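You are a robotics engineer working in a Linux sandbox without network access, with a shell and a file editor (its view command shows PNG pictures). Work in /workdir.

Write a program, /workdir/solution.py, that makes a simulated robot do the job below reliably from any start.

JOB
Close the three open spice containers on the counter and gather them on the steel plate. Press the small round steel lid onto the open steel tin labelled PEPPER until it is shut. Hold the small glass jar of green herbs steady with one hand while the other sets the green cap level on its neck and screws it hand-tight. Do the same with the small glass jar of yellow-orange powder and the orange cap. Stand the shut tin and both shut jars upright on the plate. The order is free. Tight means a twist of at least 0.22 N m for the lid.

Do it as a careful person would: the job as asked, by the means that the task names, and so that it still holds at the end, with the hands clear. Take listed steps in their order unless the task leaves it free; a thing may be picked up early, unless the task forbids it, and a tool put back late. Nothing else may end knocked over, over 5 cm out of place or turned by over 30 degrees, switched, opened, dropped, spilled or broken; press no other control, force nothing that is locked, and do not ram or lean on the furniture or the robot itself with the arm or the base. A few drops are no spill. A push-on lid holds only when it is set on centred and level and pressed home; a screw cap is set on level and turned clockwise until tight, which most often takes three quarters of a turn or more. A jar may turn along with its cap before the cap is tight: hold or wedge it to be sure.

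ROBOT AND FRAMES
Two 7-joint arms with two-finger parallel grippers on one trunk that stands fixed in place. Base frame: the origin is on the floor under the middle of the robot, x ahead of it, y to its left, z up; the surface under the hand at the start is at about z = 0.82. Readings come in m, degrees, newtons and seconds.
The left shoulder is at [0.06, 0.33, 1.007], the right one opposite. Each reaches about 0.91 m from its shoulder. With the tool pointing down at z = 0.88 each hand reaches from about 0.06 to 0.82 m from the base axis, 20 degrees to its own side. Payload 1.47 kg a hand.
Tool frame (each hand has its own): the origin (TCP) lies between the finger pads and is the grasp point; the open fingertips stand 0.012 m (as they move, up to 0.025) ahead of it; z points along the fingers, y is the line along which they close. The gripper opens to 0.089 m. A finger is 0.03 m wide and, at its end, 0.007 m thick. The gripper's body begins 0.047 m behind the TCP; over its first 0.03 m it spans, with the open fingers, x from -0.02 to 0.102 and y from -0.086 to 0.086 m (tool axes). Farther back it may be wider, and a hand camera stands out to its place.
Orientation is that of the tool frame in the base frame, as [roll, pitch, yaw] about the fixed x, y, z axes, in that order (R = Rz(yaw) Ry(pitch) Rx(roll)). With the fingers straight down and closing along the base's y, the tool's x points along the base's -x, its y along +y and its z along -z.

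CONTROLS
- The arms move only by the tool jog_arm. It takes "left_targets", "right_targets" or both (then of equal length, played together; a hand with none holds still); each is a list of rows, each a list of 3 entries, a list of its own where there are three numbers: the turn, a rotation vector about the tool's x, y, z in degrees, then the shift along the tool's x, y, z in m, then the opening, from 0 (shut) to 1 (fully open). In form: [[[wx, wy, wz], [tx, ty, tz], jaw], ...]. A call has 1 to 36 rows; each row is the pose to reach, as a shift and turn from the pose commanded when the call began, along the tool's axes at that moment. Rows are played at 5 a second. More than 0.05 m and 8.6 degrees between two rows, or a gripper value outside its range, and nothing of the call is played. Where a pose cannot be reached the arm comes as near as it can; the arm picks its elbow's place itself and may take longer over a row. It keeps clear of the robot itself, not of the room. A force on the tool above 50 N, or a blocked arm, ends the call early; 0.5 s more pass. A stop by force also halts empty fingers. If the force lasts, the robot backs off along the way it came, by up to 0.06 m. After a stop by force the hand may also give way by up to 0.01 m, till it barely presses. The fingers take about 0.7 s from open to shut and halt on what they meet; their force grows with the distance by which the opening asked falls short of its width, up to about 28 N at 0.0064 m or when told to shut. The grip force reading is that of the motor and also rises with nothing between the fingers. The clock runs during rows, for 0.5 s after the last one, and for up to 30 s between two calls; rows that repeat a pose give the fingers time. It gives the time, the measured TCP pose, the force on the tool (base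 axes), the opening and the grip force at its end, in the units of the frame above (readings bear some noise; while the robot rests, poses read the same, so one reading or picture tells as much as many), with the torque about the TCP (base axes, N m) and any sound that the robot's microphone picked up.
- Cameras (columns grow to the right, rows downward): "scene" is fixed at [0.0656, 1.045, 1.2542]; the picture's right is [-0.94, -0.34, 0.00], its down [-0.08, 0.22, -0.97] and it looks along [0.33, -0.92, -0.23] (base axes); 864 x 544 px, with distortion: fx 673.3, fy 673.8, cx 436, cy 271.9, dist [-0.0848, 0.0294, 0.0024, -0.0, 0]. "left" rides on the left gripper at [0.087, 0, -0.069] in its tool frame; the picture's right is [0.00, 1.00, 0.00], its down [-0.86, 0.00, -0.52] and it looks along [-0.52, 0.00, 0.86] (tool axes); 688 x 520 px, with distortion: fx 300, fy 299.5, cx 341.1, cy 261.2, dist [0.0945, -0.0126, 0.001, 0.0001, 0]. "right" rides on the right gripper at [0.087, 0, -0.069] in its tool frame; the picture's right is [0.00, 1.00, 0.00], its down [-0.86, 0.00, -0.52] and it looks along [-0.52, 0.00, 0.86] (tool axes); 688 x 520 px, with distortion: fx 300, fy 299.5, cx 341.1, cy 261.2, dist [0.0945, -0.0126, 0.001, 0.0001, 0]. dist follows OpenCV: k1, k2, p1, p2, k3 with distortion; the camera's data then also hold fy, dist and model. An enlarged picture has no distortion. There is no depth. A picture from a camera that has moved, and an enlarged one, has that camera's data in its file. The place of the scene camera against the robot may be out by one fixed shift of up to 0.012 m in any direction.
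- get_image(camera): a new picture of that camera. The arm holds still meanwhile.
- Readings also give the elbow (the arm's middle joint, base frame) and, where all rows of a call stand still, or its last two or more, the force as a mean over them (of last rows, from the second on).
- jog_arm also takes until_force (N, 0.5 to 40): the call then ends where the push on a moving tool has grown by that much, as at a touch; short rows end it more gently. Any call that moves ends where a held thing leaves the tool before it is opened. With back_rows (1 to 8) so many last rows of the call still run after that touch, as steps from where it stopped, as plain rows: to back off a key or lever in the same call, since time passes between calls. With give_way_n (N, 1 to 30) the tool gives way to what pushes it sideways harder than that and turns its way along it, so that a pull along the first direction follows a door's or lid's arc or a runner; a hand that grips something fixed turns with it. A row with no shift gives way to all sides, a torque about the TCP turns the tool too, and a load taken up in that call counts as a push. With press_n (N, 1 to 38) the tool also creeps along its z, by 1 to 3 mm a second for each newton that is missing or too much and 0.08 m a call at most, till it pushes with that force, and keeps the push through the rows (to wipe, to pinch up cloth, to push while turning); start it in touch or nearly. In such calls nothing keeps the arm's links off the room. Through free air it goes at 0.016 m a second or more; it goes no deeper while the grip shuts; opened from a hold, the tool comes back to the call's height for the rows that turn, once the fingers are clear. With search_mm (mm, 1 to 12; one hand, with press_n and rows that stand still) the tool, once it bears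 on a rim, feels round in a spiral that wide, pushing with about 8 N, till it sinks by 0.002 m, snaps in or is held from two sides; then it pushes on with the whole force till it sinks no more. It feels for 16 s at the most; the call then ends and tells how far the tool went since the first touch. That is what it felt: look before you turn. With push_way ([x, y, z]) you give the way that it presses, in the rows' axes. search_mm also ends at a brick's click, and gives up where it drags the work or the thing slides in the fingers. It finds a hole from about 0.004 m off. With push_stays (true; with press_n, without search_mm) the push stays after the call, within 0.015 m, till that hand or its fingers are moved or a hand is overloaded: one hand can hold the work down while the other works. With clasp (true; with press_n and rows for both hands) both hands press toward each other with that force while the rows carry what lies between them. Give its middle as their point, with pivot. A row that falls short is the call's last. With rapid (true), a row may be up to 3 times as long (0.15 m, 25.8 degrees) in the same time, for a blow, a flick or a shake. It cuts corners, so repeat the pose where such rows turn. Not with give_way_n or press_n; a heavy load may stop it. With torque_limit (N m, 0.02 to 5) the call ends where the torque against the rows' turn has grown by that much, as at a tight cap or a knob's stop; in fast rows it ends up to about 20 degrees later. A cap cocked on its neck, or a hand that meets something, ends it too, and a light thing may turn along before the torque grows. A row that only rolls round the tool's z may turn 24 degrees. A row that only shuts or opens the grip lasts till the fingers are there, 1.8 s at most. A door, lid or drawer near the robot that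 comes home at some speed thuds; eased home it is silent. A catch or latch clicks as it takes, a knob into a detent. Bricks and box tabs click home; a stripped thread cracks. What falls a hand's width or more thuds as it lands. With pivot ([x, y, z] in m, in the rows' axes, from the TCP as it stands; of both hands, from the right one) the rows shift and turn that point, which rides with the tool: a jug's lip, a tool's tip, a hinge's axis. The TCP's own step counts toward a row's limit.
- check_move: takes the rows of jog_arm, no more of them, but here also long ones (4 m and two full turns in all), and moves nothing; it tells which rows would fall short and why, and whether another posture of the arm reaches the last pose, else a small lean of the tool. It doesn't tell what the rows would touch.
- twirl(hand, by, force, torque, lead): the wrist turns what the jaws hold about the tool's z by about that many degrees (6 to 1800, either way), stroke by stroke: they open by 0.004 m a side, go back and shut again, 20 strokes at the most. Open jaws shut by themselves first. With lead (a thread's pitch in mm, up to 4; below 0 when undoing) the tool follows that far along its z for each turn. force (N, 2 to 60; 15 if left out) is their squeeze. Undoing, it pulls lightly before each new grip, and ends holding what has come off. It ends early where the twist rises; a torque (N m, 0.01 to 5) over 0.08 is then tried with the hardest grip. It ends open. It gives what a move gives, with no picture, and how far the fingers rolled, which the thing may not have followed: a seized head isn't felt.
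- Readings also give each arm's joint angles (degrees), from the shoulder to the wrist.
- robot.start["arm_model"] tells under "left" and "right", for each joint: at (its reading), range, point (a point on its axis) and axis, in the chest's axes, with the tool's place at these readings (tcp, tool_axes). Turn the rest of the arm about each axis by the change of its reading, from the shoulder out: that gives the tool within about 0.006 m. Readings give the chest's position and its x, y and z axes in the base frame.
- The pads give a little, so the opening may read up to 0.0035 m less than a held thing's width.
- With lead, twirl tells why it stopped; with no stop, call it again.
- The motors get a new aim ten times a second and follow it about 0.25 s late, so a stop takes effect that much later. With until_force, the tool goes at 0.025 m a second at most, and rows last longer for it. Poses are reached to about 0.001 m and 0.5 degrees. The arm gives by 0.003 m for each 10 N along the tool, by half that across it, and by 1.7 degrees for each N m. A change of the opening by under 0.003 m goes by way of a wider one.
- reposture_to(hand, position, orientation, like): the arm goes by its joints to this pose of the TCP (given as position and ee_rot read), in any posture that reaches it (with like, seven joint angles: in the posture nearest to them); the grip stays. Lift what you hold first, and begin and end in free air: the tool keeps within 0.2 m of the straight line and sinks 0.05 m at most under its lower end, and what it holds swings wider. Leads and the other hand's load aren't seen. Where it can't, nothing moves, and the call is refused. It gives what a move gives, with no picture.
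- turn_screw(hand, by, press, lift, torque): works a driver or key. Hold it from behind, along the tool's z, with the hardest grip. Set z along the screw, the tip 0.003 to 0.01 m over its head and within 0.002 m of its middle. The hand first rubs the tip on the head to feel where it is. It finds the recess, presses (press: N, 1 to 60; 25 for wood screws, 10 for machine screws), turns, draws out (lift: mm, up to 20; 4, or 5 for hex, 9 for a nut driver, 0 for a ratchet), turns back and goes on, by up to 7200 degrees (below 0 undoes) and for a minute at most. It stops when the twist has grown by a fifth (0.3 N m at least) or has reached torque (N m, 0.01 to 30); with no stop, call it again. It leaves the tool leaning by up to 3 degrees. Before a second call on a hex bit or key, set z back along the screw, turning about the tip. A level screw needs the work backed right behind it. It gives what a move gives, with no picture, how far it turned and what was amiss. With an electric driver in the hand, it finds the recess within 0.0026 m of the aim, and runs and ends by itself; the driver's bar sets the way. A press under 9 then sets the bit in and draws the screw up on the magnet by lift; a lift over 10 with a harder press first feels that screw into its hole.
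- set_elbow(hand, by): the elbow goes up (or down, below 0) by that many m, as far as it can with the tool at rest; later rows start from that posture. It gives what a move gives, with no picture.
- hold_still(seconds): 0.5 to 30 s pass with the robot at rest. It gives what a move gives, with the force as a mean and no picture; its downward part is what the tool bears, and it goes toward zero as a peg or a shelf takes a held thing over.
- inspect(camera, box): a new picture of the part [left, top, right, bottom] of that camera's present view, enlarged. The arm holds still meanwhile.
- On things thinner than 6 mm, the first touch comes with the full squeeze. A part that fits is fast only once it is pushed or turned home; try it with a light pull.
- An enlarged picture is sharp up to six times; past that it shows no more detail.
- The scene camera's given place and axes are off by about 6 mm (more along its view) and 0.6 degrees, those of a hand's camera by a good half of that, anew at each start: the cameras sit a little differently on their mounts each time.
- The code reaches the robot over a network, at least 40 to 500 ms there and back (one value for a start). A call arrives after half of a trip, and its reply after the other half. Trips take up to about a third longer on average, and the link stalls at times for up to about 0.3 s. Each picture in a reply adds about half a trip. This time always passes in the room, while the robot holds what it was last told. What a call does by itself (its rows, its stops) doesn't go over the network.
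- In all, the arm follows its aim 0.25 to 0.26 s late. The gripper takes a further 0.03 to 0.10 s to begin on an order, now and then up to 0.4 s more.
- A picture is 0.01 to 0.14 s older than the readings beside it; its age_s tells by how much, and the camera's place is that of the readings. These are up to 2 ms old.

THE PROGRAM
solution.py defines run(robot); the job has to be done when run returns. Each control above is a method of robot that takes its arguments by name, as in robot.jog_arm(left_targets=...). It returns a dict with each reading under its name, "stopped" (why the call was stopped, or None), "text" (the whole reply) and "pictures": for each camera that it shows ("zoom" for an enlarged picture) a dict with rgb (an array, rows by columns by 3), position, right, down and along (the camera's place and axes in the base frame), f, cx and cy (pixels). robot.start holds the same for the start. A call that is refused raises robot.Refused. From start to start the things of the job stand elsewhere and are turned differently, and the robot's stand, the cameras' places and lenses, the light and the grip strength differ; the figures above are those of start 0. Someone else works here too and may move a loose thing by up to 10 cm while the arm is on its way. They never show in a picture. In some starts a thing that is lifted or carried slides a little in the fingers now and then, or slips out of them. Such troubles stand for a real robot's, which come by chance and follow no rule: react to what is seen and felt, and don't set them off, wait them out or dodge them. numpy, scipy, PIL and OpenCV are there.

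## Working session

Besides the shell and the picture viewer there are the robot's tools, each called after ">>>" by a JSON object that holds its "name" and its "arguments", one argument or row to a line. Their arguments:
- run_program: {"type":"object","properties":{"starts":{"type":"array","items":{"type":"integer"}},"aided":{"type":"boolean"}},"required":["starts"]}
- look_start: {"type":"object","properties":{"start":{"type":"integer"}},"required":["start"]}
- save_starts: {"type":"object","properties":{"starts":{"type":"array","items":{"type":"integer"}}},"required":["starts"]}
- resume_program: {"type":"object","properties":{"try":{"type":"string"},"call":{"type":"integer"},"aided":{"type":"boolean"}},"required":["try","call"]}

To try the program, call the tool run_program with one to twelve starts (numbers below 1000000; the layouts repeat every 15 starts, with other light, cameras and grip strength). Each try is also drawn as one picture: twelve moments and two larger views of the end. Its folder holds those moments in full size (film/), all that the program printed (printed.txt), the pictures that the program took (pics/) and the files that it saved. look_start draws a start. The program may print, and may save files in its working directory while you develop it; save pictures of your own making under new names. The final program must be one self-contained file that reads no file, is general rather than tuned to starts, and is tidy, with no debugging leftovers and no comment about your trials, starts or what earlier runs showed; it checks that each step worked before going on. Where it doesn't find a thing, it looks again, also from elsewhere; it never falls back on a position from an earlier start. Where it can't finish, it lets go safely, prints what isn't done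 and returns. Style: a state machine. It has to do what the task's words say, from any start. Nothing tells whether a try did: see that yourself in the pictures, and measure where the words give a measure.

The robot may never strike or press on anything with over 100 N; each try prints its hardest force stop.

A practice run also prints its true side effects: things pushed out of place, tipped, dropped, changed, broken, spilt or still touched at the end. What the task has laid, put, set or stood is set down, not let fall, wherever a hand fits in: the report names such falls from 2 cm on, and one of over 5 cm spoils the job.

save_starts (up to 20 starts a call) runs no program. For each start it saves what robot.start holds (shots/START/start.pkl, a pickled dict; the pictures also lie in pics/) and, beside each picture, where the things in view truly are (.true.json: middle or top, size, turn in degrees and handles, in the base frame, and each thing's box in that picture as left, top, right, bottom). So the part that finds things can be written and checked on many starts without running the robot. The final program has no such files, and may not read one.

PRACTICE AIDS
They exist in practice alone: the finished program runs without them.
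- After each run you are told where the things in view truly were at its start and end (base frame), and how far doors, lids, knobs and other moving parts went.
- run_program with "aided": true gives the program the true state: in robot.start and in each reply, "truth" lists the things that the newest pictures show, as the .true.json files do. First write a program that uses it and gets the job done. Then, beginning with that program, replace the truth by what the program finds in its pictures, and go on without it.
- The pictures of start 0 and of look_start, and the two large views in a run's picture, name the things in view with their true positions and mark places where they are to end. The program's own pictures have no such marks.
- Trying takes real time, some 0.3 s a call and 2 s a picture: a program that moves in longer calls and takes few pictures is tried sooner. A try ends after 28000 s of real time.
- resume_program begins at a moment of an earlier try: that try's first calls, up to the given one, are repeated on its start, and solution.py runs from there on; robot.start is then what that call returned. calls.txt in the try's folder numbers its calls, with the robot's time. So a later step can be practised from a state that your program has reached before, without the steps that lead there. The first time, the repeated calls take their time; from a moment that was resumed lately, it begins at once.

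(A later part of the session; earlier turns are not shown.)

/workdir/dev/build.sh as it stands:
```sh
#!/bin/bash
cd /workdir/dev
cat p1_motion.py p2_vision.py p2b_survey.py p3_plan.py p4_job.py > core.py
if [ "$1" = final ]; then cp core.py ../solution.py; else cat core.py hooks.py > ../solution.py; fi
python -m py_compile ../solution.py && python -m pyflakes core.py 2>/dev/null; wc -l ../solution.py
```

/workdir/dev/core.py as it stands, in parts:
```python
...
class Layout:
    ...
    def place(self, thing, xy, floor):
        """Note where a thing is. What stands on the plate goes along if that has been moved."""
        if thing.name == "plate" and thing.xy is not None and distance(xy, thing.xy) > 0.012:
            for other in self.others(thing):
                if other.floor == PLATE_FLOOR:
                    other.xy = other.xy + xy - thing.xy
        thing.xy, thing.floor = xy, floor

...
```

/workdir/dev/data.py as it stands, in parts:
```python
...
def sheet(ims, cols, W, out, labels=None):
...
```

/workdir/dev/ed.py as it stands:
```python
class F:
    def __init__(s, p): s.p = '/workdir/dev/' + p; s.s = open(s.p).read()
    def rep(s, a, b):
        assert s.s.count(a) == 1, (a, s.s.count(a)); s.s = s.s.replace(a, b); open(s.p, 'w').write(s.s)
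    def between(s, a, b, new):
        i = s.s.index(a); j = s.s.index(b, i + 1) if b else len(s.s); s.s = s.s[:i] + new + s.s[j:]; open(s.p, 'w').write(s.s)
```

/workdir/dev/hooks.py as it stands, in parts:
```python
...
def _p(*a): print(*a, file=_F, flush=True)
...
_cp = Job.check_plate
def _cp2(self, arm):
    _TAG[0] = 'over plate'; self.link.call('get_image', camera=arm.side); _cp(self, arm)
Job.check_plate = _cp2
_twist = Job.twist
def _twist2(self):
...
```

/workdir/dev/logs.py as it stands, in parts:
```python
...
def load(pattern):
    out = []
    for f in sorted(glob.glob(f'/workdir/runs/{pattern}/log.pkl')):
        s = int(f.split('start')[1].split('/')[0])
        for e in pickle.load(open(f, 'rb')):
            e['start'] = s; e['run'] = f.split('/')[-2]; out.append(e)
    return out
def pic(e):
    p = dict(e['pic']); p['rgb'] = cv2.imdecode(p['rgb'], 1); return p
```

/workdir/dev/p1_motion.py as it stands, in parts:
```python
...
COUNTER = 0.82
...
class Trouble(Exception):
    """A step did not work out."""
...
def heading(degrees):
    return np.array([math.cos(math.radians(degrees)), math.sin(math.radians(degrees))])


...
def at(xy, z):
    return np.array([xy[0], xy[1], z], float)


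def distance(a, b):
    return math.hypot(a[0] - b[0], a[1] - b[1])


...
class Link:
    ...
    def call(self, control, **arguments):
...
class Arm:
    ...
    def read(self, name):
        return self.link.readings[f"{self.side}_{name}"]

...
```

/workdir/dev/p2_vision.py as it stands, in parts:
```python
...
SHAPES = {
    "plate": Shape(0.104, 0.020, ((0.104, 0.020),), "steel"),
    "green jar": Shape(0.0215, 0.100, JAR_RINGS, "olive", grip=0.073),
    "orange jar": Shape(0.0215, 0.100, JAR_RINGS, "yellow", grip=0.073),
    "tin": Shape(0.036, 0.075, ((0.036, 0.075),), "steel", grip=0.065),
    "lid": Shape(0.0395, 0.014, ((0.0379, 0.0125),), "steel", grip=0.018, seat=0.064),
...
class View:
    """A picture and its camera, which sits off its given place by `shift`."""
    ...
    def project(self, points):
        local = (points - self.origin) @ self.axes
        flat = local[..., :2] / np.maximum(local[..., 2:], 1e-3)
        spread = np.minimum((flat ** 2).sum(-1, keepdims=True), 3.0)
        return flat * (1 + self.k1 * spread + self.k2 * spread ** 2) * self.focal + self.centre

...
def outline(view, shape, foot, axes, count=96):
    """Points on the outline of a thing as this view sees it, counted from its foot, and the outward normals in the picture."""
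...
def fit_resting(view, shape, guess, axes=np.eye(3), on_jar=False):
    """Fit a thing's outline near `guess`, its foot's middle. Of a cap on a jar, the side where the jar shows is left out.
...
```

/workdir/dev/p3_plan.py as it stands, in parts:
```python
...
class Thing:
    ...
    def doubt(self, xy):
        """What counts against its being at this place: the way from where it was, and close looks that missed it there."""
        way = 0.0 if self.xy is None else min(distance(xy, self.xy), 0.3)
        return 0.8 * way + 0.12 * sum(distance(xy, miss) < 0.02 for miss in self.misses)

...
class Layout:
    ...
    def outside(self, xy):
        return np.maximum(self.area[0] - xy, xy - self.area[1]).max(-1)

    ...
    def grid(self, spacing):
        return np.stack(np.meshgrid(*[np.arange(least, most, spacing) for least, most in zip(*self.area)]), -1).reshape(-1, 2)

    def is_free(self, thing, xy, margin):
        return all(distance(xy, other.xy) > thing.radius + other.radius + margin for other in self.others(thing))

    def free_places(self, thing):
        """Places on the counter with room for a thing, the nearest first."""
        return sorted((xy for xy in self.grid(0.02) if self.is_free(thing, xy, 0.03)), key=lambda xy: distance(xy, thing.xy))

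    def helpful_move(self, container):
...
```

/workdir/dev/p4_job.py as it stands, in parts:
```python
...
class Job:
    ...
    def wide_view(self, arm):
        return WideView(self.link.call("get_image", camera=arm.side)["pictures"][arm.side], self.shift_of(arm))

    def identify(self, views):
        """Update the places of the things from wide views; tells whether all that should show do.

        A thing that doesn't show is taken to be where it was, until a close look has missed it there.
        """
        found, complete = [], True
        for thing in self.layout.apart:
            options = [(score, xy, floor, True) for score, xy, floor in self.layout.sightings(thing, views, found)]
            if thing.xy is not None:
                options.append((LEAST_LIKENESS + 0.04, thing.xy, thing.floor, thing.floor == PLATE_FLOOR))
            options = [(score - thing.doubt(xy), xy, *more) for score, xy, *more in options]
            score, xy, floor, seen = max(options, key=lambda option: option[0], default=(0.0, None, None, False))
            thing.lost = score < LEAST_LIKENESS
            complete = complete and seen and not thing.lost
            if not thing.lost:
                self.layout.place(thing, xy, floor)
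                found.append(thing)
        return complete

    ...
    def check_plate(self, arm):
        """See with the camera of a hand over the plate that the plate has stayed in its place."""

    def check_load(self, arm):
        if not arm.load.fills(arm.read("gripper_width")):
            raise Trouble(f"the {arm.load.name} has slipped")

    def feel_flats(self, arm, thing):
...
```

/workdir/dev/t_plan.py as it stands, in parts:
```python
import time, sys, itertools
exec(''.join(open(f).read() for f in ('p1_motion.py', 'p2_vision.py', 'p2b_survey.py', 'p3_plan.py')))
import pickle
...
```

```bash
cd /workdir/dev; python - <<'EOF'
from ed import F
F('p3_plan.py').rep("return 0.8 * way +", "return 0.6 * way +")
F('p4_job.py').rep("LEAST_LIKENESS + 0.04", "LEAST_LIKENESS + 0.09")
F('p3_plan.py').rep("""        return sorted((xy for xy in self.grid(0.02) if self.is_free(thing, xy, 0.03)), key=lambda xy: distance(xy, thing.xy))
""", """        places = [xy for xy in self.grid(0.02) if self.outside(xy) < 0.01 - thing.radius and self.is_free(thing, xy, 0.03)]
        return sorted(places, key=lambda xy: distance(xy, thing.xy))
""")
EOF
python t_plan.py | grep -E "MOVE|False|HIGH"
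cat > t_over.py <<'EOF'
from logs import *
import sys
exec(open('p1_motion.py').read() + open('p2_vision.py').read() + open('p2b_survey.py').read())
es = [e for e in load(sys.argv[1]) if e['tag'] == 'over plate' and e['key'] != 'zoom']
ims = []
for e in es:
    v = View(pic(e), Rotation.from_euler('xyz', e['readings'][e['side'] + '_ee_rot'], degrees=True).as_matrix() @ e['mount'])
    xy0 = e['known']['plate'][0]; out = []
    for off in [(0, 0)] + [d * heading(a) for d in (.012, .03, .06) for a in (0, 90, 180, 270)]:
        xy, rise, shown = fit_resting(v, SHAPES['plate'], at(xy0 + off, .82))
        out.append(f'{distance(xy, xy0 + off) * 1000:.0f}/{shown:.2f}')
    print(e['start'], e['side'][0], *out)
    im = pic(e)['rgb'].copy(); pts, _ = outline(v, SHAPES['plate'], at(xy0, .82), np.eye(3))
    for p in v.project(at(xy0, .82) + pts): cv2.circle(im, tuple(p.astype(int).tolist()), 2, (255, 0, 0), -1)
    ims.append(im)
sheet(ims[:9], 3, 460, '/tmp/a.png')
EOF
python t_over.py '019_*'
```

```text
2 True 4.2 t 15 | l90 +0.00 | g 19 | l68 +0.00 | MOVE orange jar 0.10 r90  | o 20 | r90 +0.00
5 True 2.7 t 15 | l68 +0.00 | g 19 | l68 +0.00 | MOVE orange jar 0.06 r90  | o 20 | r68 +0.00
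8 True 2.9 t 12 | l90 +0.00 | g 19 | l68 +0.04 | MOVE orange jar 0.05 r90  | o 20 | r90 +0.00
11 True 2.3 t 15 | r68 +0.00 | g 19 | l68 +0.02 | MOVE orange jar 0.05 r90  | o 20 | r68 +0.00
12 True 1.2 t 13 | l90 +0.00 | MOVE green jar 0.01 r90  | g 19 | l68 +0.00 | o 16 | r90 +0.00
32 l 2/0.50 11/0.50 12/0.50 13/0.50 12/0.50 21/0.07 23/0.09 22/0.03 19/0.07 25/0.03 15/0.03 15/0.03 20/0.05
32 l 2/0.65 10/0.66 13/0.65 14/0.66 11/0.66 22/0.06 22/0.08 22/0.05 21/0.09 20/0.04 19/0.09 25/0.04 21/0.04
32 r 1/0.36 11/0.36 12/0.36 13/0.36 12/0.36 19/0.06 20/0.07 22/0.07 19/0.07 20/0.01 18/0.04 10/0.08 8/0.06
34 l 2/0.61 10/0.59 12/0.61 14/0.61 13/0.60 28/0.59 18/0.03 23/0.06 22/0.04 20/0.03 14/0.03 21/0.06 25/0.03
34 l 3/0.70 10/0.70 14/0.70 14/0.70 11/0.70 21/0.03 27/0.11 26/0.04 21/0.09 25/0.03 21/0.07 11/0.09 18/0.04
34 r 0/0.68 12/0.68 12/0.68 12/0.68 12/0.68 11/0.11 21/0.06 21/0.06 19/0.07 22/0.06 19/0.08 22/0.08 23/0.06
42 l 1/0.47 11/0.49 13/0.48 13/0.48 11/0.49 23/0.06 23/0.06 22/0.04 20/0.08 28/0.05 15/0.02 26/0.04 29/0.02
42 l 2/0.65 11/0.65 14/0.65 14/0.65 10/0.65 14/0.07 16/0.07 19/0.06 22/0.09 14/0.05 21/0.14 9/0.06 13/0.06
42 r 1/0.42 13/0.41 12/0.42 11/0.41 12/0.42 20/0.11 23/0.07 21/0.06 26/0.11 19/0.02 23/0.05 8/0.05 15/0.09
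```

View /tmp/a.png

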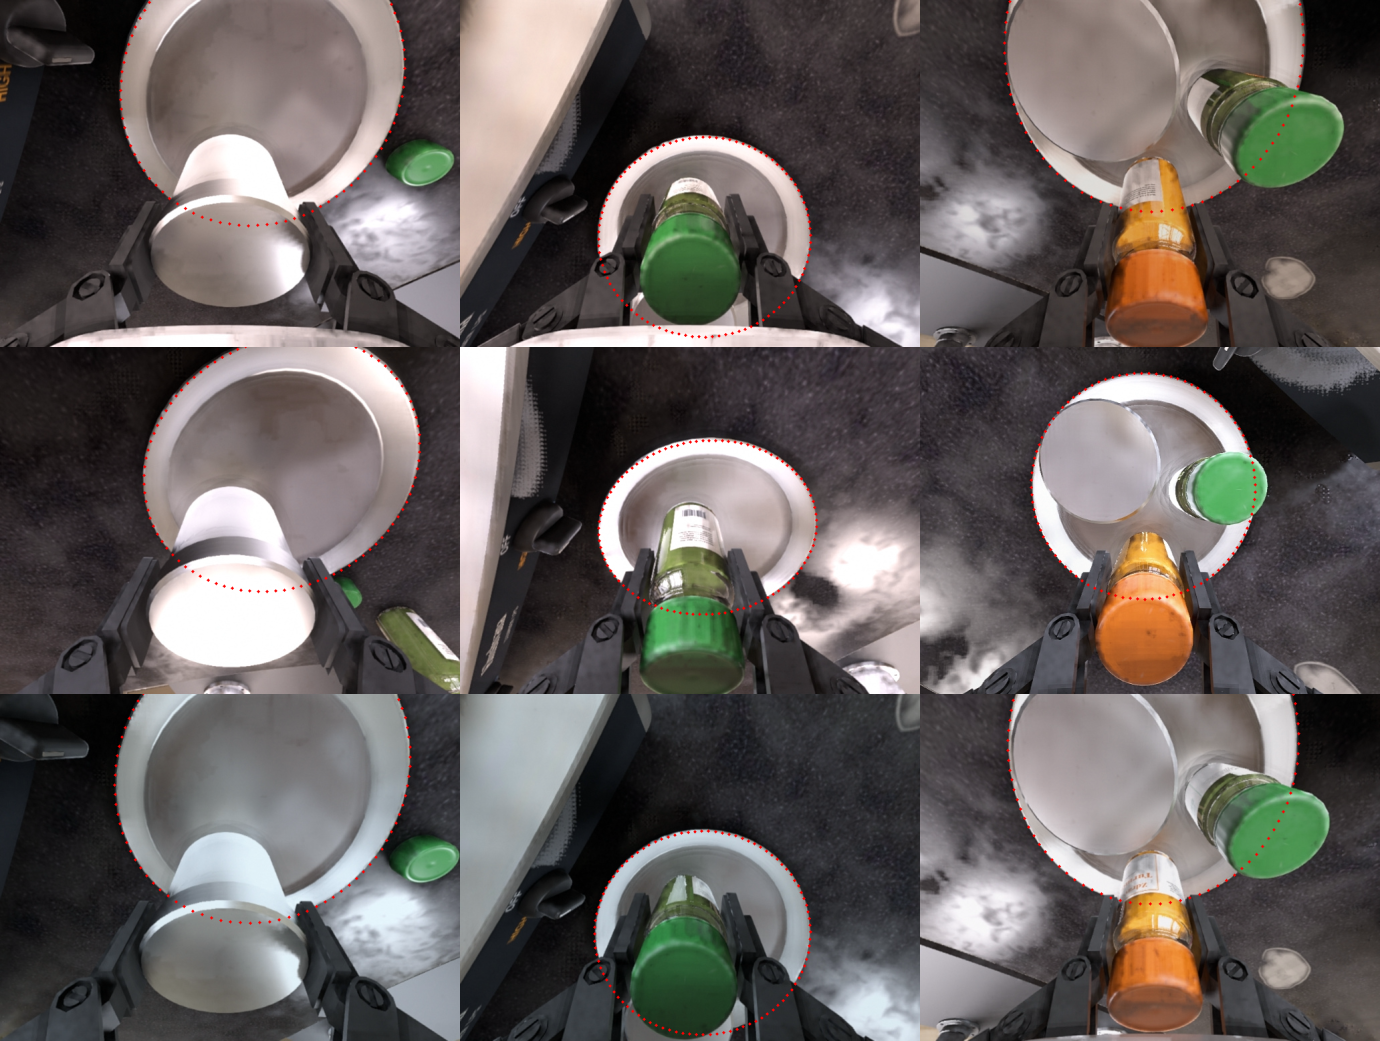

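```bash
cd /workdir/dev; python - <<'EOF'
from ed import F
j = F('p4_job.py')
j.rep('''        """See with the camera of a hand over the plate that the plate has stayed in its place."""
''', '''        """See with the camera of a hand over the plate that the plate has stayed in its place."""
        plate = self.layout["plate"]
        xy, _, shown = fit_resting(self.wide_view(arm), plate.shape, at(plate.xy, COUNTER))
        if shown < 0.15 or distance(xy, plate.xy) > 0.008:
            raise Trouble("the plate is not where it was seen")
''')
h = F('hooks.py')
h.rep("""_TAG[0] = 'over plate'; self.link.call('get_image', camera=arm.side); _cp(self, arm)""",
      """_TAG[0] = 'over plate'
    try: _cp(self, arm)
    finally: _p(f'   plate check off {distance(_LAST[0][0], self.layout["plate"].xy) * 1000:.1f} shown {_LAST[0][2]:.2f}')""")
EOF
./build.sh
```

```text
1512 ../solution.py
```

>>> {"name": "run_program", "arguments": {
  "starts": [60,61,63,65,66,67,68,69,70,71,73,74]
}}

```text
start 60: the program ran to its end; ended at 532 s after 387 calls; force stops 0; side effects: none; picture: runs/021_start60/film.png
truly, at the start (base frame, m): pepper tin middle [0.429, 0.116, 0.857], turned 174.0 degrees; steel dinner plate middle [0.692, 0.041, 0.83], turned -3.0 degrees; spice jar middle [0.434, -0.005, 0.87], turned 179.0 degrees; spice jar middle [0.443, -0.289, 0.87], turned -103.0 degrees; pepper tin lid middle [0.5, 0.27, 0.827], turned -90.0 degrees; lid middle [0.55, 0.03, 0.829], turned -90.0 degrees; lid middle [0.58, -0.17, 0.829], turned -90.0 degrees
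truly, at the end (base frame, m): pepper tin middle [0.692, 0.076, 0.861], turned -177.0 degrees; steel dinner plate middle [0.692, 0.041, 0.83], turned -3.0 degrees; spice jar middle [0.729, 0.008, 0.874], turned 165.0 degrees; spice jar middle [0.654, 0.01, 0.874], turned -39.0 degrees; ginger root middle [0.51, -0.54, 0.834], turned -10.0 degrees; onion middle [0.58, -0.48, 0.859], turned -90.0 degrees
truly, parts that move: right burner knob turns from 0 (shut) to 180 (open) degrees: 0 at the start, 0 to 0 on the way, 0 at the end; lighter button slides from 0 (shut) to 14 (open) mm: -0 at the start, -0 to -0 on the way, -0 at the end; left burner knob turns from 0 (shut) to 180 (open) degrees: 0 at the start, 0 to 0 on the way, 0 at the end; left store cupboard door turns from 0 (shut) to 108 (open) degrees: 0 at the start, 0 to 0 on the way, 0 at the end; right pot cupboard door turns from 0 (shut) to 108 (open) degrees: 0 at the start, 0 to 0 on the way, 0 at the end; right store cupboard door turns from 0 (shut) to 108 (open) degrees: 0 at the start, 0 to 0 on the way, 0 at the end; kitchen scale tare button slides from 0 (shut) to 2 (open) mm: -0 at the start, -0 to -0 on the way, -0 at the end; top right drawer unit drawer slides from 0 (shut) to 475 (open) mm: 0 at the start, 0 to 0 on the way, 0 at the end
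troubles 0

start 61: the program ran to its end; ended at 602 s after 449 calls; force stops 0; side effects: none; picture: runs/021_start61/film.png
truly, at the start (base frame, m): pepper tin middle [0.359, 0.135, 0.857], turned 24.0 degrees; steel dinner plate middle [0.59, 0.14, 0.83], turned -90.0 degrees; spice jar middle [0.356, -0.032, 0.87], turned 46.0 degrees; spice jar middle [0.415, -0.275, 0.87], turned 123.0 degrees; pepper tin lid middle [0.4, 0.32, 0.827], turned -90.0 degrees; lid middle [0.48, -0.12, 0.829], turned -90.0 degrees; lid middle [0.45, 0.08, 0.829], turned -90.0 degrees; right burner knob middle [0.716, 0.159, 0.873], turned to 0.0 degrees (shut 0.0, open 180.0); lighter button middle [0.767, 0.318, 0.916], slid to -0.0 (shut 0.0, open 0.014); onion middle [0.48, -0.43, 0.859], turned -90.0 degrees; milk pan middle [0.7, -0.24, 0.869], turned -110.0 degrees
truly, at the end (base frame, m): pepper tin middle [0.591, 0.178, 0.861], turned 42.0 degrees; steel dinner plate middle [0.59, 0.14, 0.83], turned -90.0 degrees; spice jar middle [0.626, 0.109, 0.874], turned 44.0 degrees; spice jar middle [0.553, 0.108, 0.874], turned 152.0 degrees; ginger root middle [0.41, -0.49, 0.834], turned -10.0 degrees; onion middle [0.48, -0.43, 0.859], turned -90.0 degrees; garlic bulb middle [0.51, -0.5, 0.846], turned -50.0 degrees; kitchen scale tare button middle [0.594, -0.625, 0.839], slid to -0.0 (shut 0.0, open 0.002); dish cloth middle [0.451, -0.771, 0.821], its own corners [[0.275, -0.635, 0.821], [0.315, -0.936, 0.821], [0.617, -0.901, 0.821], [0.577, -0.601, 0.821]], 100% lying open
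truly, parts that move: right burner knob turns from 0 (shut) to 180 (open) degrees: 0 at the start, 0 to 0 on the way, 0 at the end; lighter button slides from 0 (shut) to 14 (open) mm: -0 at the start, -0 to -0 on the way, -0 at the end; kitchen scale tare button slides from 0 (shut) to 2 (open) mm: -0 at the start, -0 to -0 on the way, -0 at the end; left burner knob turns from 0 (shut) to 180 (open) degrees: 0 at the start, 0 to 0 on the way, 0 at the end
troubles 0

start 63: the program ran to its end; ended at 737 s after 482 calls; force stops 0; side effects: none; picture: runs/021_start63/film.png
truly, at the start (base frame, m): pepper tin middle [0.513, 0.161, 0.857], turned 25.0 degrees; steel dinner plate middle [0.69, 0.09, 0.83], turned -90.0 degrees; spice jar middle [0.591, -0.086, 0.87], turned 33.0 degrees; spice jar middle [0.549, -0.322, 0.87], turned -39.0 degrees; pepper tin lid middle [0.5, 0.27, 0.827], turned -90.0 degrees; lid middle [0.55, 0.03, 0.829], turned -90.0 degrees; lid middle [0.58, -0.17, 0.829], turned -90.0 degrees
truly, at the end (base frame, m): pepper tin middle [0.689, 0.125, 0.861], turned -2.0 degrees; steel dinner plate middle [0.69, 0.09, 0.83], turned -90.0 degrees; spice jar middle [0.728, 0.057, 0.874], turned 9.0 degrees; spice jar middle [0.655, 0.06, 0.874], turned -2.0 degrees; ginger root middle [0.51, -0.54, 0.834], turned -10.0 degrees; onion middle [0.58, -0.48, 0.859], turned -90.0 degrees
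truly, parts that move: right burner knob turns from 0 (shut) to 180 (open) degrees: 0 at the start, 0 to 0 on the way, 0 at the end; lighter button slides from 0 (shut) to 14 (open) mm: -0 at the start, -0 to -0 on the way, -0 at the end; left burner knob turns from 0 (shut) to 180 (open) degrees: 0 at the start, 0 to 0 on the way, 0 at the end; left store cupboard door turns from 0 (shut) to 108 (open) degrees: 0 at the start, 0 to 0 on the way, 0 at the end; right pot cupboard door turns from 0 (shut) to 108 (open) degrees: 0 at the start, 0 to 0 on the way, 0 at the end; gas cock turns from 0 (shut) to 90 (open) degrees: 90 at the start, 90 to 90 on the way, 90 at the end; right store cupboard door turns from 0 (shut) to 108 (open) degrees: 0 at the start, 0 to 0 on the way, 0 at the end
GATHER: the green jar found no footing
GATHER: the left hand falls short of its goal
troubles 2

start 65: the program ran to its end; ended at 655 s after 397 calls; force stops 0; side effects: none; picture: runs/021_start65/film.png
truly, at the start (base frame, m): pepper tin middle [0.61, 0.302, 0.857], turned 66.0 degrees; steel dinner plate middle [0.69, 0.04, 0.83], turned -90.0 degrees; spice jar middle [0.474, -0.084, 0.87], turned -90.0 degrees; spice jar middle [0.547, -0.384, 0.87], turned 155.0 degrees; lid middle [0.58, -0.22, 0.829], turned -90.0 degrees; lid middle [0.55, -0.02, 0.829], turned -90.0 degrees; pepper tin lid middle [0.5, 0.22, 0.827], turned -90.0 degrees
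truly, at the end (base frame, m): pepper tin middle [0.691, 0.075, 0.861], turned 47.0 degrees; steel dinner plate middle [0.69, 0.04, 0.83], turned -90.0 degrees; spice jar middle [0.727, 0.007, 0.874], turned -111.0 degrees; spice jar middle [0.654, 0.008, 0.874], turned -159.0 degrees; ginger root middle [0.51, -0.59, 0.834], turned -10.0 degrees; onion middle [0.58, -0.53, 0.859], turned -90.0 degrees; garlic bulb middle [0.61, -0.6, 0.846], turned -50.0 degrees
truly, parts that move: right burner knob turns from 0 (shut) to 180 (open) degrees: 0 at the start, 0 to 0 on the way, 0 at the end; left burner knob turns from 0 (shut) to 180 (open) degrees: 0 at the start, 0 to 0 on the way, 0 at the end; right pot cupboard door turns from 0 (shut) to 108 (open) degrees: 0 at the start, 0 to 0 on the way, 0 at the end; left store cupboard door turns from 0 (shut) to 108 (open) degrees: 0 at the start, 0 to 0 on the way, 0 at the end; kitchen scale tare button slides from 0 (shut) to 2 (open) mm: -0 at the start, -0 to -0 on the way, -0 at the end; top right drawer unit drawer slides from 0 (shut) to 475 (open) mm: 0 at the start, 0 to 0 on the way, 0 at the end; right store cupboard door turns from 0 (shut) to 108 (open) degrees: 0 at the start, 0 to 0 on the way, 0 at the end
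troubles 0

start 66: the program ran to its end; ended at 732 s after 417 calls; force stops 0; side effects: none; picture: runs/021_start66/film.png
truly, at the start (base frame, m): pepper tin middle [0.396, 0.102, 0.857], turned 43.0 degrees; steel dinner plate middle [0.64, 0.09, 0.83], turned -90.0 degrees; spice jar middle [0.516, -0.1, 0.87], turned 91.0 degrees; spice jar middle [0.487, -0.265, 0.87], turned 72.0 degrees; lid middle [0.53, -0.17, 0.829], turned -90.0 degrees; lid middle [0.5, 0.03, 0.829], turned -90.0 degrees; pepper tin lid middle [0.45, 0.27, 0.827], turned -90.0 degrees; onion middle [0.53, -0.48, 0.859], turned -90.0 degrees
truly, at the end (base frame, m): pepper tin middle [0.641, 0.129, 0.861], turned 27.0 degrees; steel dinner plate middle [0.64, 0.09, 0.83], turned -90.0 degrees; spice jar middle [0.678, 0.057, 0.874], turned 72.0 degrees; spice jar middle [0.603, 0.059, 0.874], turned 99.0 degrees; ginger root middle [0.46, -0.54, 0.834], turned -10.0 degrees; onion middle [0.53, -0.48, 0.859], turned -90.0 degrees; garlic bulb middle [0.56, -0.55, 0.846], turned -50.0 degrees
truly, parts that move: right burner knob turns from 0 (shut) to 180 (open) degrees: 0 at the start, 0 to 0 on the way, 0 at the end; lighter button slides from 0 (shut) to 14 (open) mm: -0 at the start, -0 to -0 on the way, -0 at the end; left burner knob turns from 0 (shut) to 180 (open) degrees: 0 at the start, 0 to 0 on the way, 0 at the end; kitchen scale tare button slides from 0 (shut) to 2 (open) mm: -0 at the start, -0 to -0 on the way, -0 at the end
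troubles 0

start 67: the program ran to its end; ended at 572 s after 388 calls; force stops 0; side effects: none; picture: runs/021_start67/film.png
truly, at the start (base frame, m): pepper tin middle [0.522, 0.315, 0.857], turned -3.0 degrees; steel dinner plate middle [0.64, 0.04, 0.83], turned -90.0 degrees; spice jar middle [0.498, -0.158, 0.87], turned -120.0 degrees; spice jar middle [0.464, -0.367, 0.87], turned -68.0 degrees; pepper tin lid middle [0.45, 0.22, 0.827], turned -90.0 degrees; lid middle [0.5, -0.02, 0.829], turned -90.0 degrees; lid middle [0.53, -0.22, 0.829], turned -90.0 degrees
truly, at the end (base frame, m): pepper tin middle [0.64, 0.075, 0.861], turned -55.0 degrees; steel dinner plate middle [0.64, 0.04, 0.83], turned -90.0 degrees; spice jar middle [0.677, 0.007, 0.874], turned -130.0 degrees; spice jar middle [0.604, 0.009, 0.874], turned -21.0 degrees; onion middle [0.53, -0.53, 0.859], turned -90.0 degrees; ginger root middle [0.46, -0.59, 0.834], turned -10.0 degrees; garlic bulb middle [0.56, -0.6, 0.846], turned -50.0 degrees
truly, parts that move: right burner knob turns from 0 (shut) to 180 (open) degrees: 0 at the start, 0 to 0 on the way, 0 at the end; left burner knob turns from 0 (shut) to 180 (open) degrees: 0 at the start, 0 to 0 on the way, 0 at the end; right pot cupboard door turns from 0 (shut) to 108 (open) degrees: 0 at the start, 0 to 0 on the way, 0 at the end; left store cupboard door turns from 0 (shut) to 108 (open) degrees: 0 at the start, 0 to 0 on the way, 0 at the end; kitchen scale tare button slides from 0 (shut) to 2 (open) mm: -0 at the start, -0 to -0 on the way, -0 at the end; right store cupboard door turns from 0 (shut) to 108 (open) degrees: 0 at the start, 0 to 0 on the way, 0 at the end; top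 right drawer unit drawer slides from 0 (shut) to 475 (open) mm: 0 at the start, 0 to 0 on the way, 0 at the end
troubles 0

start 68: the program ran to its end; ended at 745 s after 489 calls; force stops 0; side effects: none; picture: runs/021_start68/film.png
truly, at the start (base frame, m): pepper tin middle [0.467, 0.142, 0.857], turned 43.0 degrees; steel dinner plate middle [0.64, 0.09, 0.83], turned -90.0 degrees; spice jar middle [0.363, 0.104, 0.87], turned -64.0 degrees; spice jar middle [0.592, -0.327, 0.87], turned 106.0 degrees; pepper tin lid middle [0.45, 0.27, 0.827], turned -90.0 degrees; lid middle [0.53, -0.17, 0.829], turned -90.0 degrees; lid middle [0.5, 0.03, 0.829], turned -90.0 degrees; onion middle [0.53, -0.48, 0.859], turned -90.0 degrees
truly, at the end (base frame, m): pepper tin middle [0.641, 0.127, 0.861], turned 20.0 degrees; steel dinner plate middle [0.64, 0.09, 0.83], turned -90.0 degrees; spice jar middle [0.678, 0.058, 0.874], turned -52.0 degrees; spice jar middle [0.602, 0.06, 0.874], turned 141.0 degrees; ginger root middle [0.46, -0.54, 0.834], turned -10.0 degrees; onion middle [0.53, -0.48, 0.859], turned -90.0 degrees; garlic bulb middle [0.56, -0.55, 0.846], turned -50.0 degrees
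truly, parts that move: right burner knob turns from 0 (shut) to 180 (open) degrees: 0 at the start, 0 to 0 on the way, 0 at the end; lighter button slides from 0 (shut) to 14 (open) mm: -0 at the start, -0 to -0 on the way, -0 at the end; left burner knob turns from 0 (shut) to 180 (open) degrees: 0 at the start, 0 to 0 on the way, 0 at the end; left store cupboard door turns from 0 (shut) to 108 (open) degrees: 0 at the start, 0 to 0 on the way, 0 at the end; right pot cupboard door turns from 0 (shut) to 108 (open) degrees: 0 at the start, 0 to 0 on the way, 0 at the end; right store cupboard door turns from 0 (shut) to 108 (open) degrees: 0 at the start, 0 to 0 on the way, 0 at the end; kitchen scale tare button slides from 0 (shut) to 2 (open) mm: -0 at the start, -0 to -0 on the way, -0 at the end; gas cock turns from 0 (shut) to 90 (open) degrees: 90 at the start, 90 to 90 on the way, 90 at the end
GATHER: the left hand falls short of its goal
troubles 1

start 69: the program ran to its end; ended at 710 s after 444 calls; force stops 0; side effects: none; picture: runs/021_start69/film.png
truly, at the start (base frame, m): pepper tin middle [0.393, 0.125, 0.857], turned 136.0 degrees; steel dinner plate middle [0.64, 0.09, 0.83], turned -90.0 degrees; spice jar middle [0.467, -0.084, 0.87], turned 36.0 degrees; spice jar middle [0.424, -0.294, 0.87], turned 28.0 degrees; pepper tin lid middle [0.45, 0.27, 0.827], turned -90.0 degrees; lid middle [0.5, 0.03, 0.829], turned -90.0 degrees; lid middle [0.53, -0.17, 0.829], turned -90.0 degrees; onion middle [0.53, -0.48, 0.859], turned -90.0 degrees; right burner knob middle [0.766, 0.109, 0.873], turned to 0.0 degrees (shut 0.0, open 180.0); ginger root middle [0.46, -0.54, 0.834], turned -10.0 degrees; lighter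 button middle [0.817, 0.268, 0.916], slid to -0.0 (shut 0.0, open 0.014); garlic bulb middle [0.56, -0.55, 0.846], turned -50.0 degrees; milk pan middle [0.75, -0.29, 0.869], turned -110.0 degrees
truly, at the end (base frame, m): pepper tin middle [0.64, 0.127, 0.861], turned 117.0 degrees; steel dinner plate middle [0.64, 0.09, 0.83], turned -90.0 degrees; spice jar middle [0.677, 0.058, 0.874], turned 18.0 degrees; spice jar middle [0.601, 0.059, 0.874], turned 70.0 degrees; ginger root middle [0.46, -0.54, 0.834], turned -10.0 degrees; onion middle [0.53, -0.48, 0.859], turned -90.0 degrees
truly, parts that move: right burner knob turns from 0 (shut) to 180 (open) degrees: 0 at the start, 0 to 0 on the way, 0 at the end; lighter button slides from 0 (shut) to 14 (open) mm: -0 at the start, -0 to -0 on the way, -0 at the end; left burner knob turns from 0 (shut) to 180 (open) degrees: 0 at the start, 0 to 0 on the way, 0 at the end
troubles 0

start 70: the program ran to its end; ended at 532 s after 382 calls; force stops 0; side effects: none; picture: runs/021_start70/film.png
truly, at the start (base frame, m): pepper tin middle [0.511, 0.119, 0.857], turned 79.0 degrees; steel dinner plate middle [0.69, 0.09, 0.83], turned -90.0 degrees; spice jar middle [0.541, -0.068, 0.87], turned 32.0 degrees; spice jar middle [0.444, -0.314, 0.87], turned -70.0 degrees; pepper tin lid middle [0.5, 0.27, 0.827], turned -90.0 degrees; lid middle [0.58, -0.17, 0.829], turned -90.0 degrees; lid middle [0.55, 0.03, 0.829], turned -90.0 degrees
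truly, at the end (base frame, m): pepper tin middle [0.689, 0.126, 0.861], turned 56.0 degrees; steel dinner plate middle [0.69, 0.09, 0.83], turned -90.0 degrees; spice jar middle [0.728, 0.059, 0.874], turned 10.0 degrees; spice jar middle [0.654, 0.06, 0.874], turned -60.0 degrees; ginger root middle [0.51, -0.54, 0.834], turned -10.0 degrees; onion middle [0.58, -0.48, 0.859], turned -90.0 degrees; garlic bulb middle [0.61, -0.55, 0.846], turned -50.0 degrees
truly, parts that move: right burner knob turns from 0 (shut) to 180 (open) degrees: 0 at the start, 0 to 0 on the way, 0 at the end; lighter button slides from 0 (shut) to 14 (open) mm: -0 at the start, -0 to -0 on the way, -0 at the end; left burner knob turns from 0 (shut) to 180 (open) degrees: 0 at the start, 0 to 0 on the way, 0 at the end; left store cupboard door turns from 0 (shut) to 108 (open) degrees: 0 at the start, 0 to 0 on the way, 0 at the end; right pot cupboard door turns from 0 (shut) to 108 (open) degrees: 0 at the start, 0 to 0 on the way, 0 at the end; right store cupboard door turns from 0 (shut) to 108 (open) degrees: 0 at the start, 0 to 0 on the way, 0 at the end; kitchen scale tare button slides from 0 (shut) to 2 (open) mm: -0 at the start, -0 to -0 on the way, -0 at the end; top right drawer unit drawer slides from 0 (shut) to 475 (open) mm: 0 at the start, 0 to 0 on the way, 0 at the end
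troubles 0

start 71: the program ran to its end; ended at 598 s after 404 calls; force stops 0; side effects: none; picture: runs/021_start71/film.png
truly, at the start (base frame, m): pepper tin middle [0.475, -0.13, 0.857], turned -151.0 degrees; steel dinner plate middle [0.69, 0.04, 0.83], turned -90.0 degrees; spice jar middle [0.413, 0.065, 0.87], turned -9.0 degrees; spice jar middle [0.514, -0.391, 0.87], turned -147.0 degrees; pepper tin lid middle [0.5, 0.22, 0.827], turned -90.0 degrees; lid middle [0.55, -0.02, 0.829], turned -90.0 degrees; lid middle [0.58, -0.22, 0.829], turned -90.0 degrees
truly, at the end (base frame, m): pepper tin middle [0.691, 0.076, 0.861], turned -144.0 degrees; steel dinner plate middle [0.69, 0.04, 0.83], turned -90.0 degrees; spice jar middle [0.728, 0.007, 0.874], turned -37.0 degrees; spice jar middle [0.654, 0.01, 0.874], turned -101.0 degrees; ginger root middle [0.51, -0.59, 0.834], turned -10.0 degrees; onion middle [0.58, -0.53, 0.859], turned -90.0 degrees; garlic bulb middle [0.61, -0.6, 0.846], turned -50.0 degrees
truly, parts that move: right burner knob turns from 0 (shut) to 180 (open) degrees: 0 at the start, 0 to 0 on the way, 0 at the end; lighter button slides from 0 (shut) to 14 (open) mm: -0 at the start, -0 to -0 on the way, -0 at the end; left burner knob turns from 0 (shut) to 180 (open) degrees: 0 at the start, 0 to 0 on the way, 0 at the end; left store cupboard door turns from 0 (shut) to 108 (open) degrees: 0 at the start, 0 to 0 on the way, 0 at the end; top right drawer unit drawer slides from 0 (shut) to 475 (open) mm: 0 at the start, 0 to 0 on the way, 0 at the end
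troubles 0

start 73: the program ran to its end; ended at 893 s after 639 calls; force stops 0; side effects: none; picture: runs/021_start73/film.png
truly, at the start (base frame, m): pepper tin middle [0.582, 0.083, 0.857], turned -34.0 degrees; steel dinner plate middle [0.638, 0.274, 0.83], turned 1.0 degrees; spice jar middle [0.379, 0.101, 0.87], turned 21.0 degrees; spice jar middle [0.353, -0.188, 0.87], turned -176.0 degrees; pepper tin lid middle [0.45, 0.32, 0.827], turned -90.0 degrees; lid middle [0.53, -0.12, 0.829], turned -90.0 degrees; lid middle [0.5, 0.08, 0.829], turned -90.0 degrees
truly, at the end (base frame, m): pepper tin middle [0.59, -0.024, 0.857], turned -98.0 degrees; steel dinner plate middle [0.638, 0.274, 0.83], turned 1.0 degrees; spice jar middle [0.676, 0.242, 0.874], turned 44.0 degrees; spice jar middle [0.597, 0.243, 0.874], turned -154.0 degrees; ginger root middle [0.46, -0.49, 0.834], turned -10.0 degrees; onion middle [0.53, -0.43, 0.859], turned -90.0 degrees; garlic bulb middle [0.56, -0.5, 0.846], turned -50.0 degrees; lid middle [0.597, 0.243, 0.919], turned -41.0 degrees; kitchen scale tare button middle [0.644, -0.625, 0.839], slid to -0.0 (shut 0.0, open 0.002); dish cloth middle [0.501, -0.771, 0.821], its own corners [[0.325, -0.635, 0.821], [0.365, -0.936, 0.821], [0.667, -0.902, 0.821], [0.627, -0.602, 0.821]], 100% lying open
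truly, parts that move: right burner knob turns from 0 (shut) to 180 (open) degrees: 0 at the start, 0 to 0 on the way, 0 at the end; kitchen scale tare button slides from 0 (shut) to 2 (open) mm: -0 at the start, -0 to -0 on the way, -0 at the end; lighter button slides from 0 (shut) to 14 (open) mm: -0 at the start, -0 to -0 on the way, -0 at the end; left burner knob turns from 0 (shut) to 180 (open) degrees: 0 at the start, 0 to 0 on the way, 0 at the end
PRESS: the lid did not go home
TAKE_OFF: the lid found no footing
GAUGE: the tin is not between the fingers
GAUGE: the tin is not between the fingers
GAUGE: the tin is not between the fingers
GAUGE: the tin is not between the fingers
GAUGE: the tin is not between the fingers
GAUGE: the tin is not between the fingers
Not done: the tin is not shut.
Not done: the tin is not on the plate.
troubles 8

start 74: the program ran to its end; ended at 522 s after 355 calls; force stops 0; side effects: none; picture: runs/021_start74/film.png
truly, at the start (base frame, m): pepper tin middle [0.559, 0.31, 0.857], turned -81.0 degrees; steel dinner plate middle [0.64, 0.14, 0.83], turned -90.0 degrees; spice jar middle [0.433, 0.01, 0.87], turned -103.0 degrees; spice jar middle [0.43, -0.139, 0.87], turned -36.0 degrees; lid middle [0.53, -0.12, 0.829], turned -90.0 degrees; pepper tin lid middle [0.45, 0.32, 0.827], turned -90.0 degrees; lid middle [0.5, 0.08, 0.829], turned -90.0 degrees
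truly, at the end (base frame, m): pepper tin middle [0.64, 0.177, 0.861], turned -93.0 degrees; steel dinner plate middle [0.64, 0.14, 0.83], turned -90.0 degrees; spice jar middle [0.678, 0.111, 0.874], turned -121.0 degrees; spice jar middle [0.602, 0.11, 0.874], turned 43.0 degrees; ginger root middle [0.46, -0.49, 0.834], turned -10.0 degrees; onion middle [0.53, -0.43, 0.859], turned -90.0 degrees; garlic bulb middle [0.56, -0.5, 0.846], turned -50.0 degrees; kitchen scale tare button middle [0.644, -0.625, 0.839], slid to -0.0 (shut 0.0, open 0.002); dish cloth middle [0.501, -0.771, 0.821], its own corners [[0.325, -0.635, 0.821], [0.365, -0.936, 0.821], [0.667, -0.901, 0.821], [0.627, -0.601, 0.821]], 100% lying open
truly, parts that move: right burner knob turns from 0 (shut) to 180 (open) degrees: 0 at the start, 0 to 0 on the way, 0 at the end; kitchen scale tare button slides from 0 (shut) to 2 (open) mm: -0 at the start, -0 to -0 on the way, -0 at the end; lighter button slides from 0 (shut) to 14 (open) mm: -0 at the start, -0 to -0 on the way, -0 at the end; left burner knob turns from 0 (shut) to 180 (open) degrees: 0 at the start, 0 to 0 on the way, 0 at the end; left store cupboard door turns from 0 (shut) to 108 (open) degrees: 0 at the start, 0 to 0 on the way, 0 at the end; right store cupboard door turns from 0 (shut) to 108 (open) degrees: 0 at the start, 0 to 0 on the way, 0 at the end; top right drawer unit drawer slides from 0 (shut) to 475 (open) mm: 0 at the start, 0 to 0 on the way, 0 at the end
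troubles 0
```

```bash
cd /workdir; ls runs | tail -15; wc -l dev/p*.py dev/hooks.py
```

```text
020_start45
020_start47
020_start53
021_start60
021_start61
021_start63
021_start65
021_start66
021_start67
021_start68
021_start69
021_start70
021_start71
021_start73
021_start74
  228 dev/p1_motion.py
  157 dev/p2_vision.py
   96 dev/p2b_survey.py
  357 dev/p3_plan.py
  588 dev/p4_job.py
   86 dev/hooks.py
 1512 total
```

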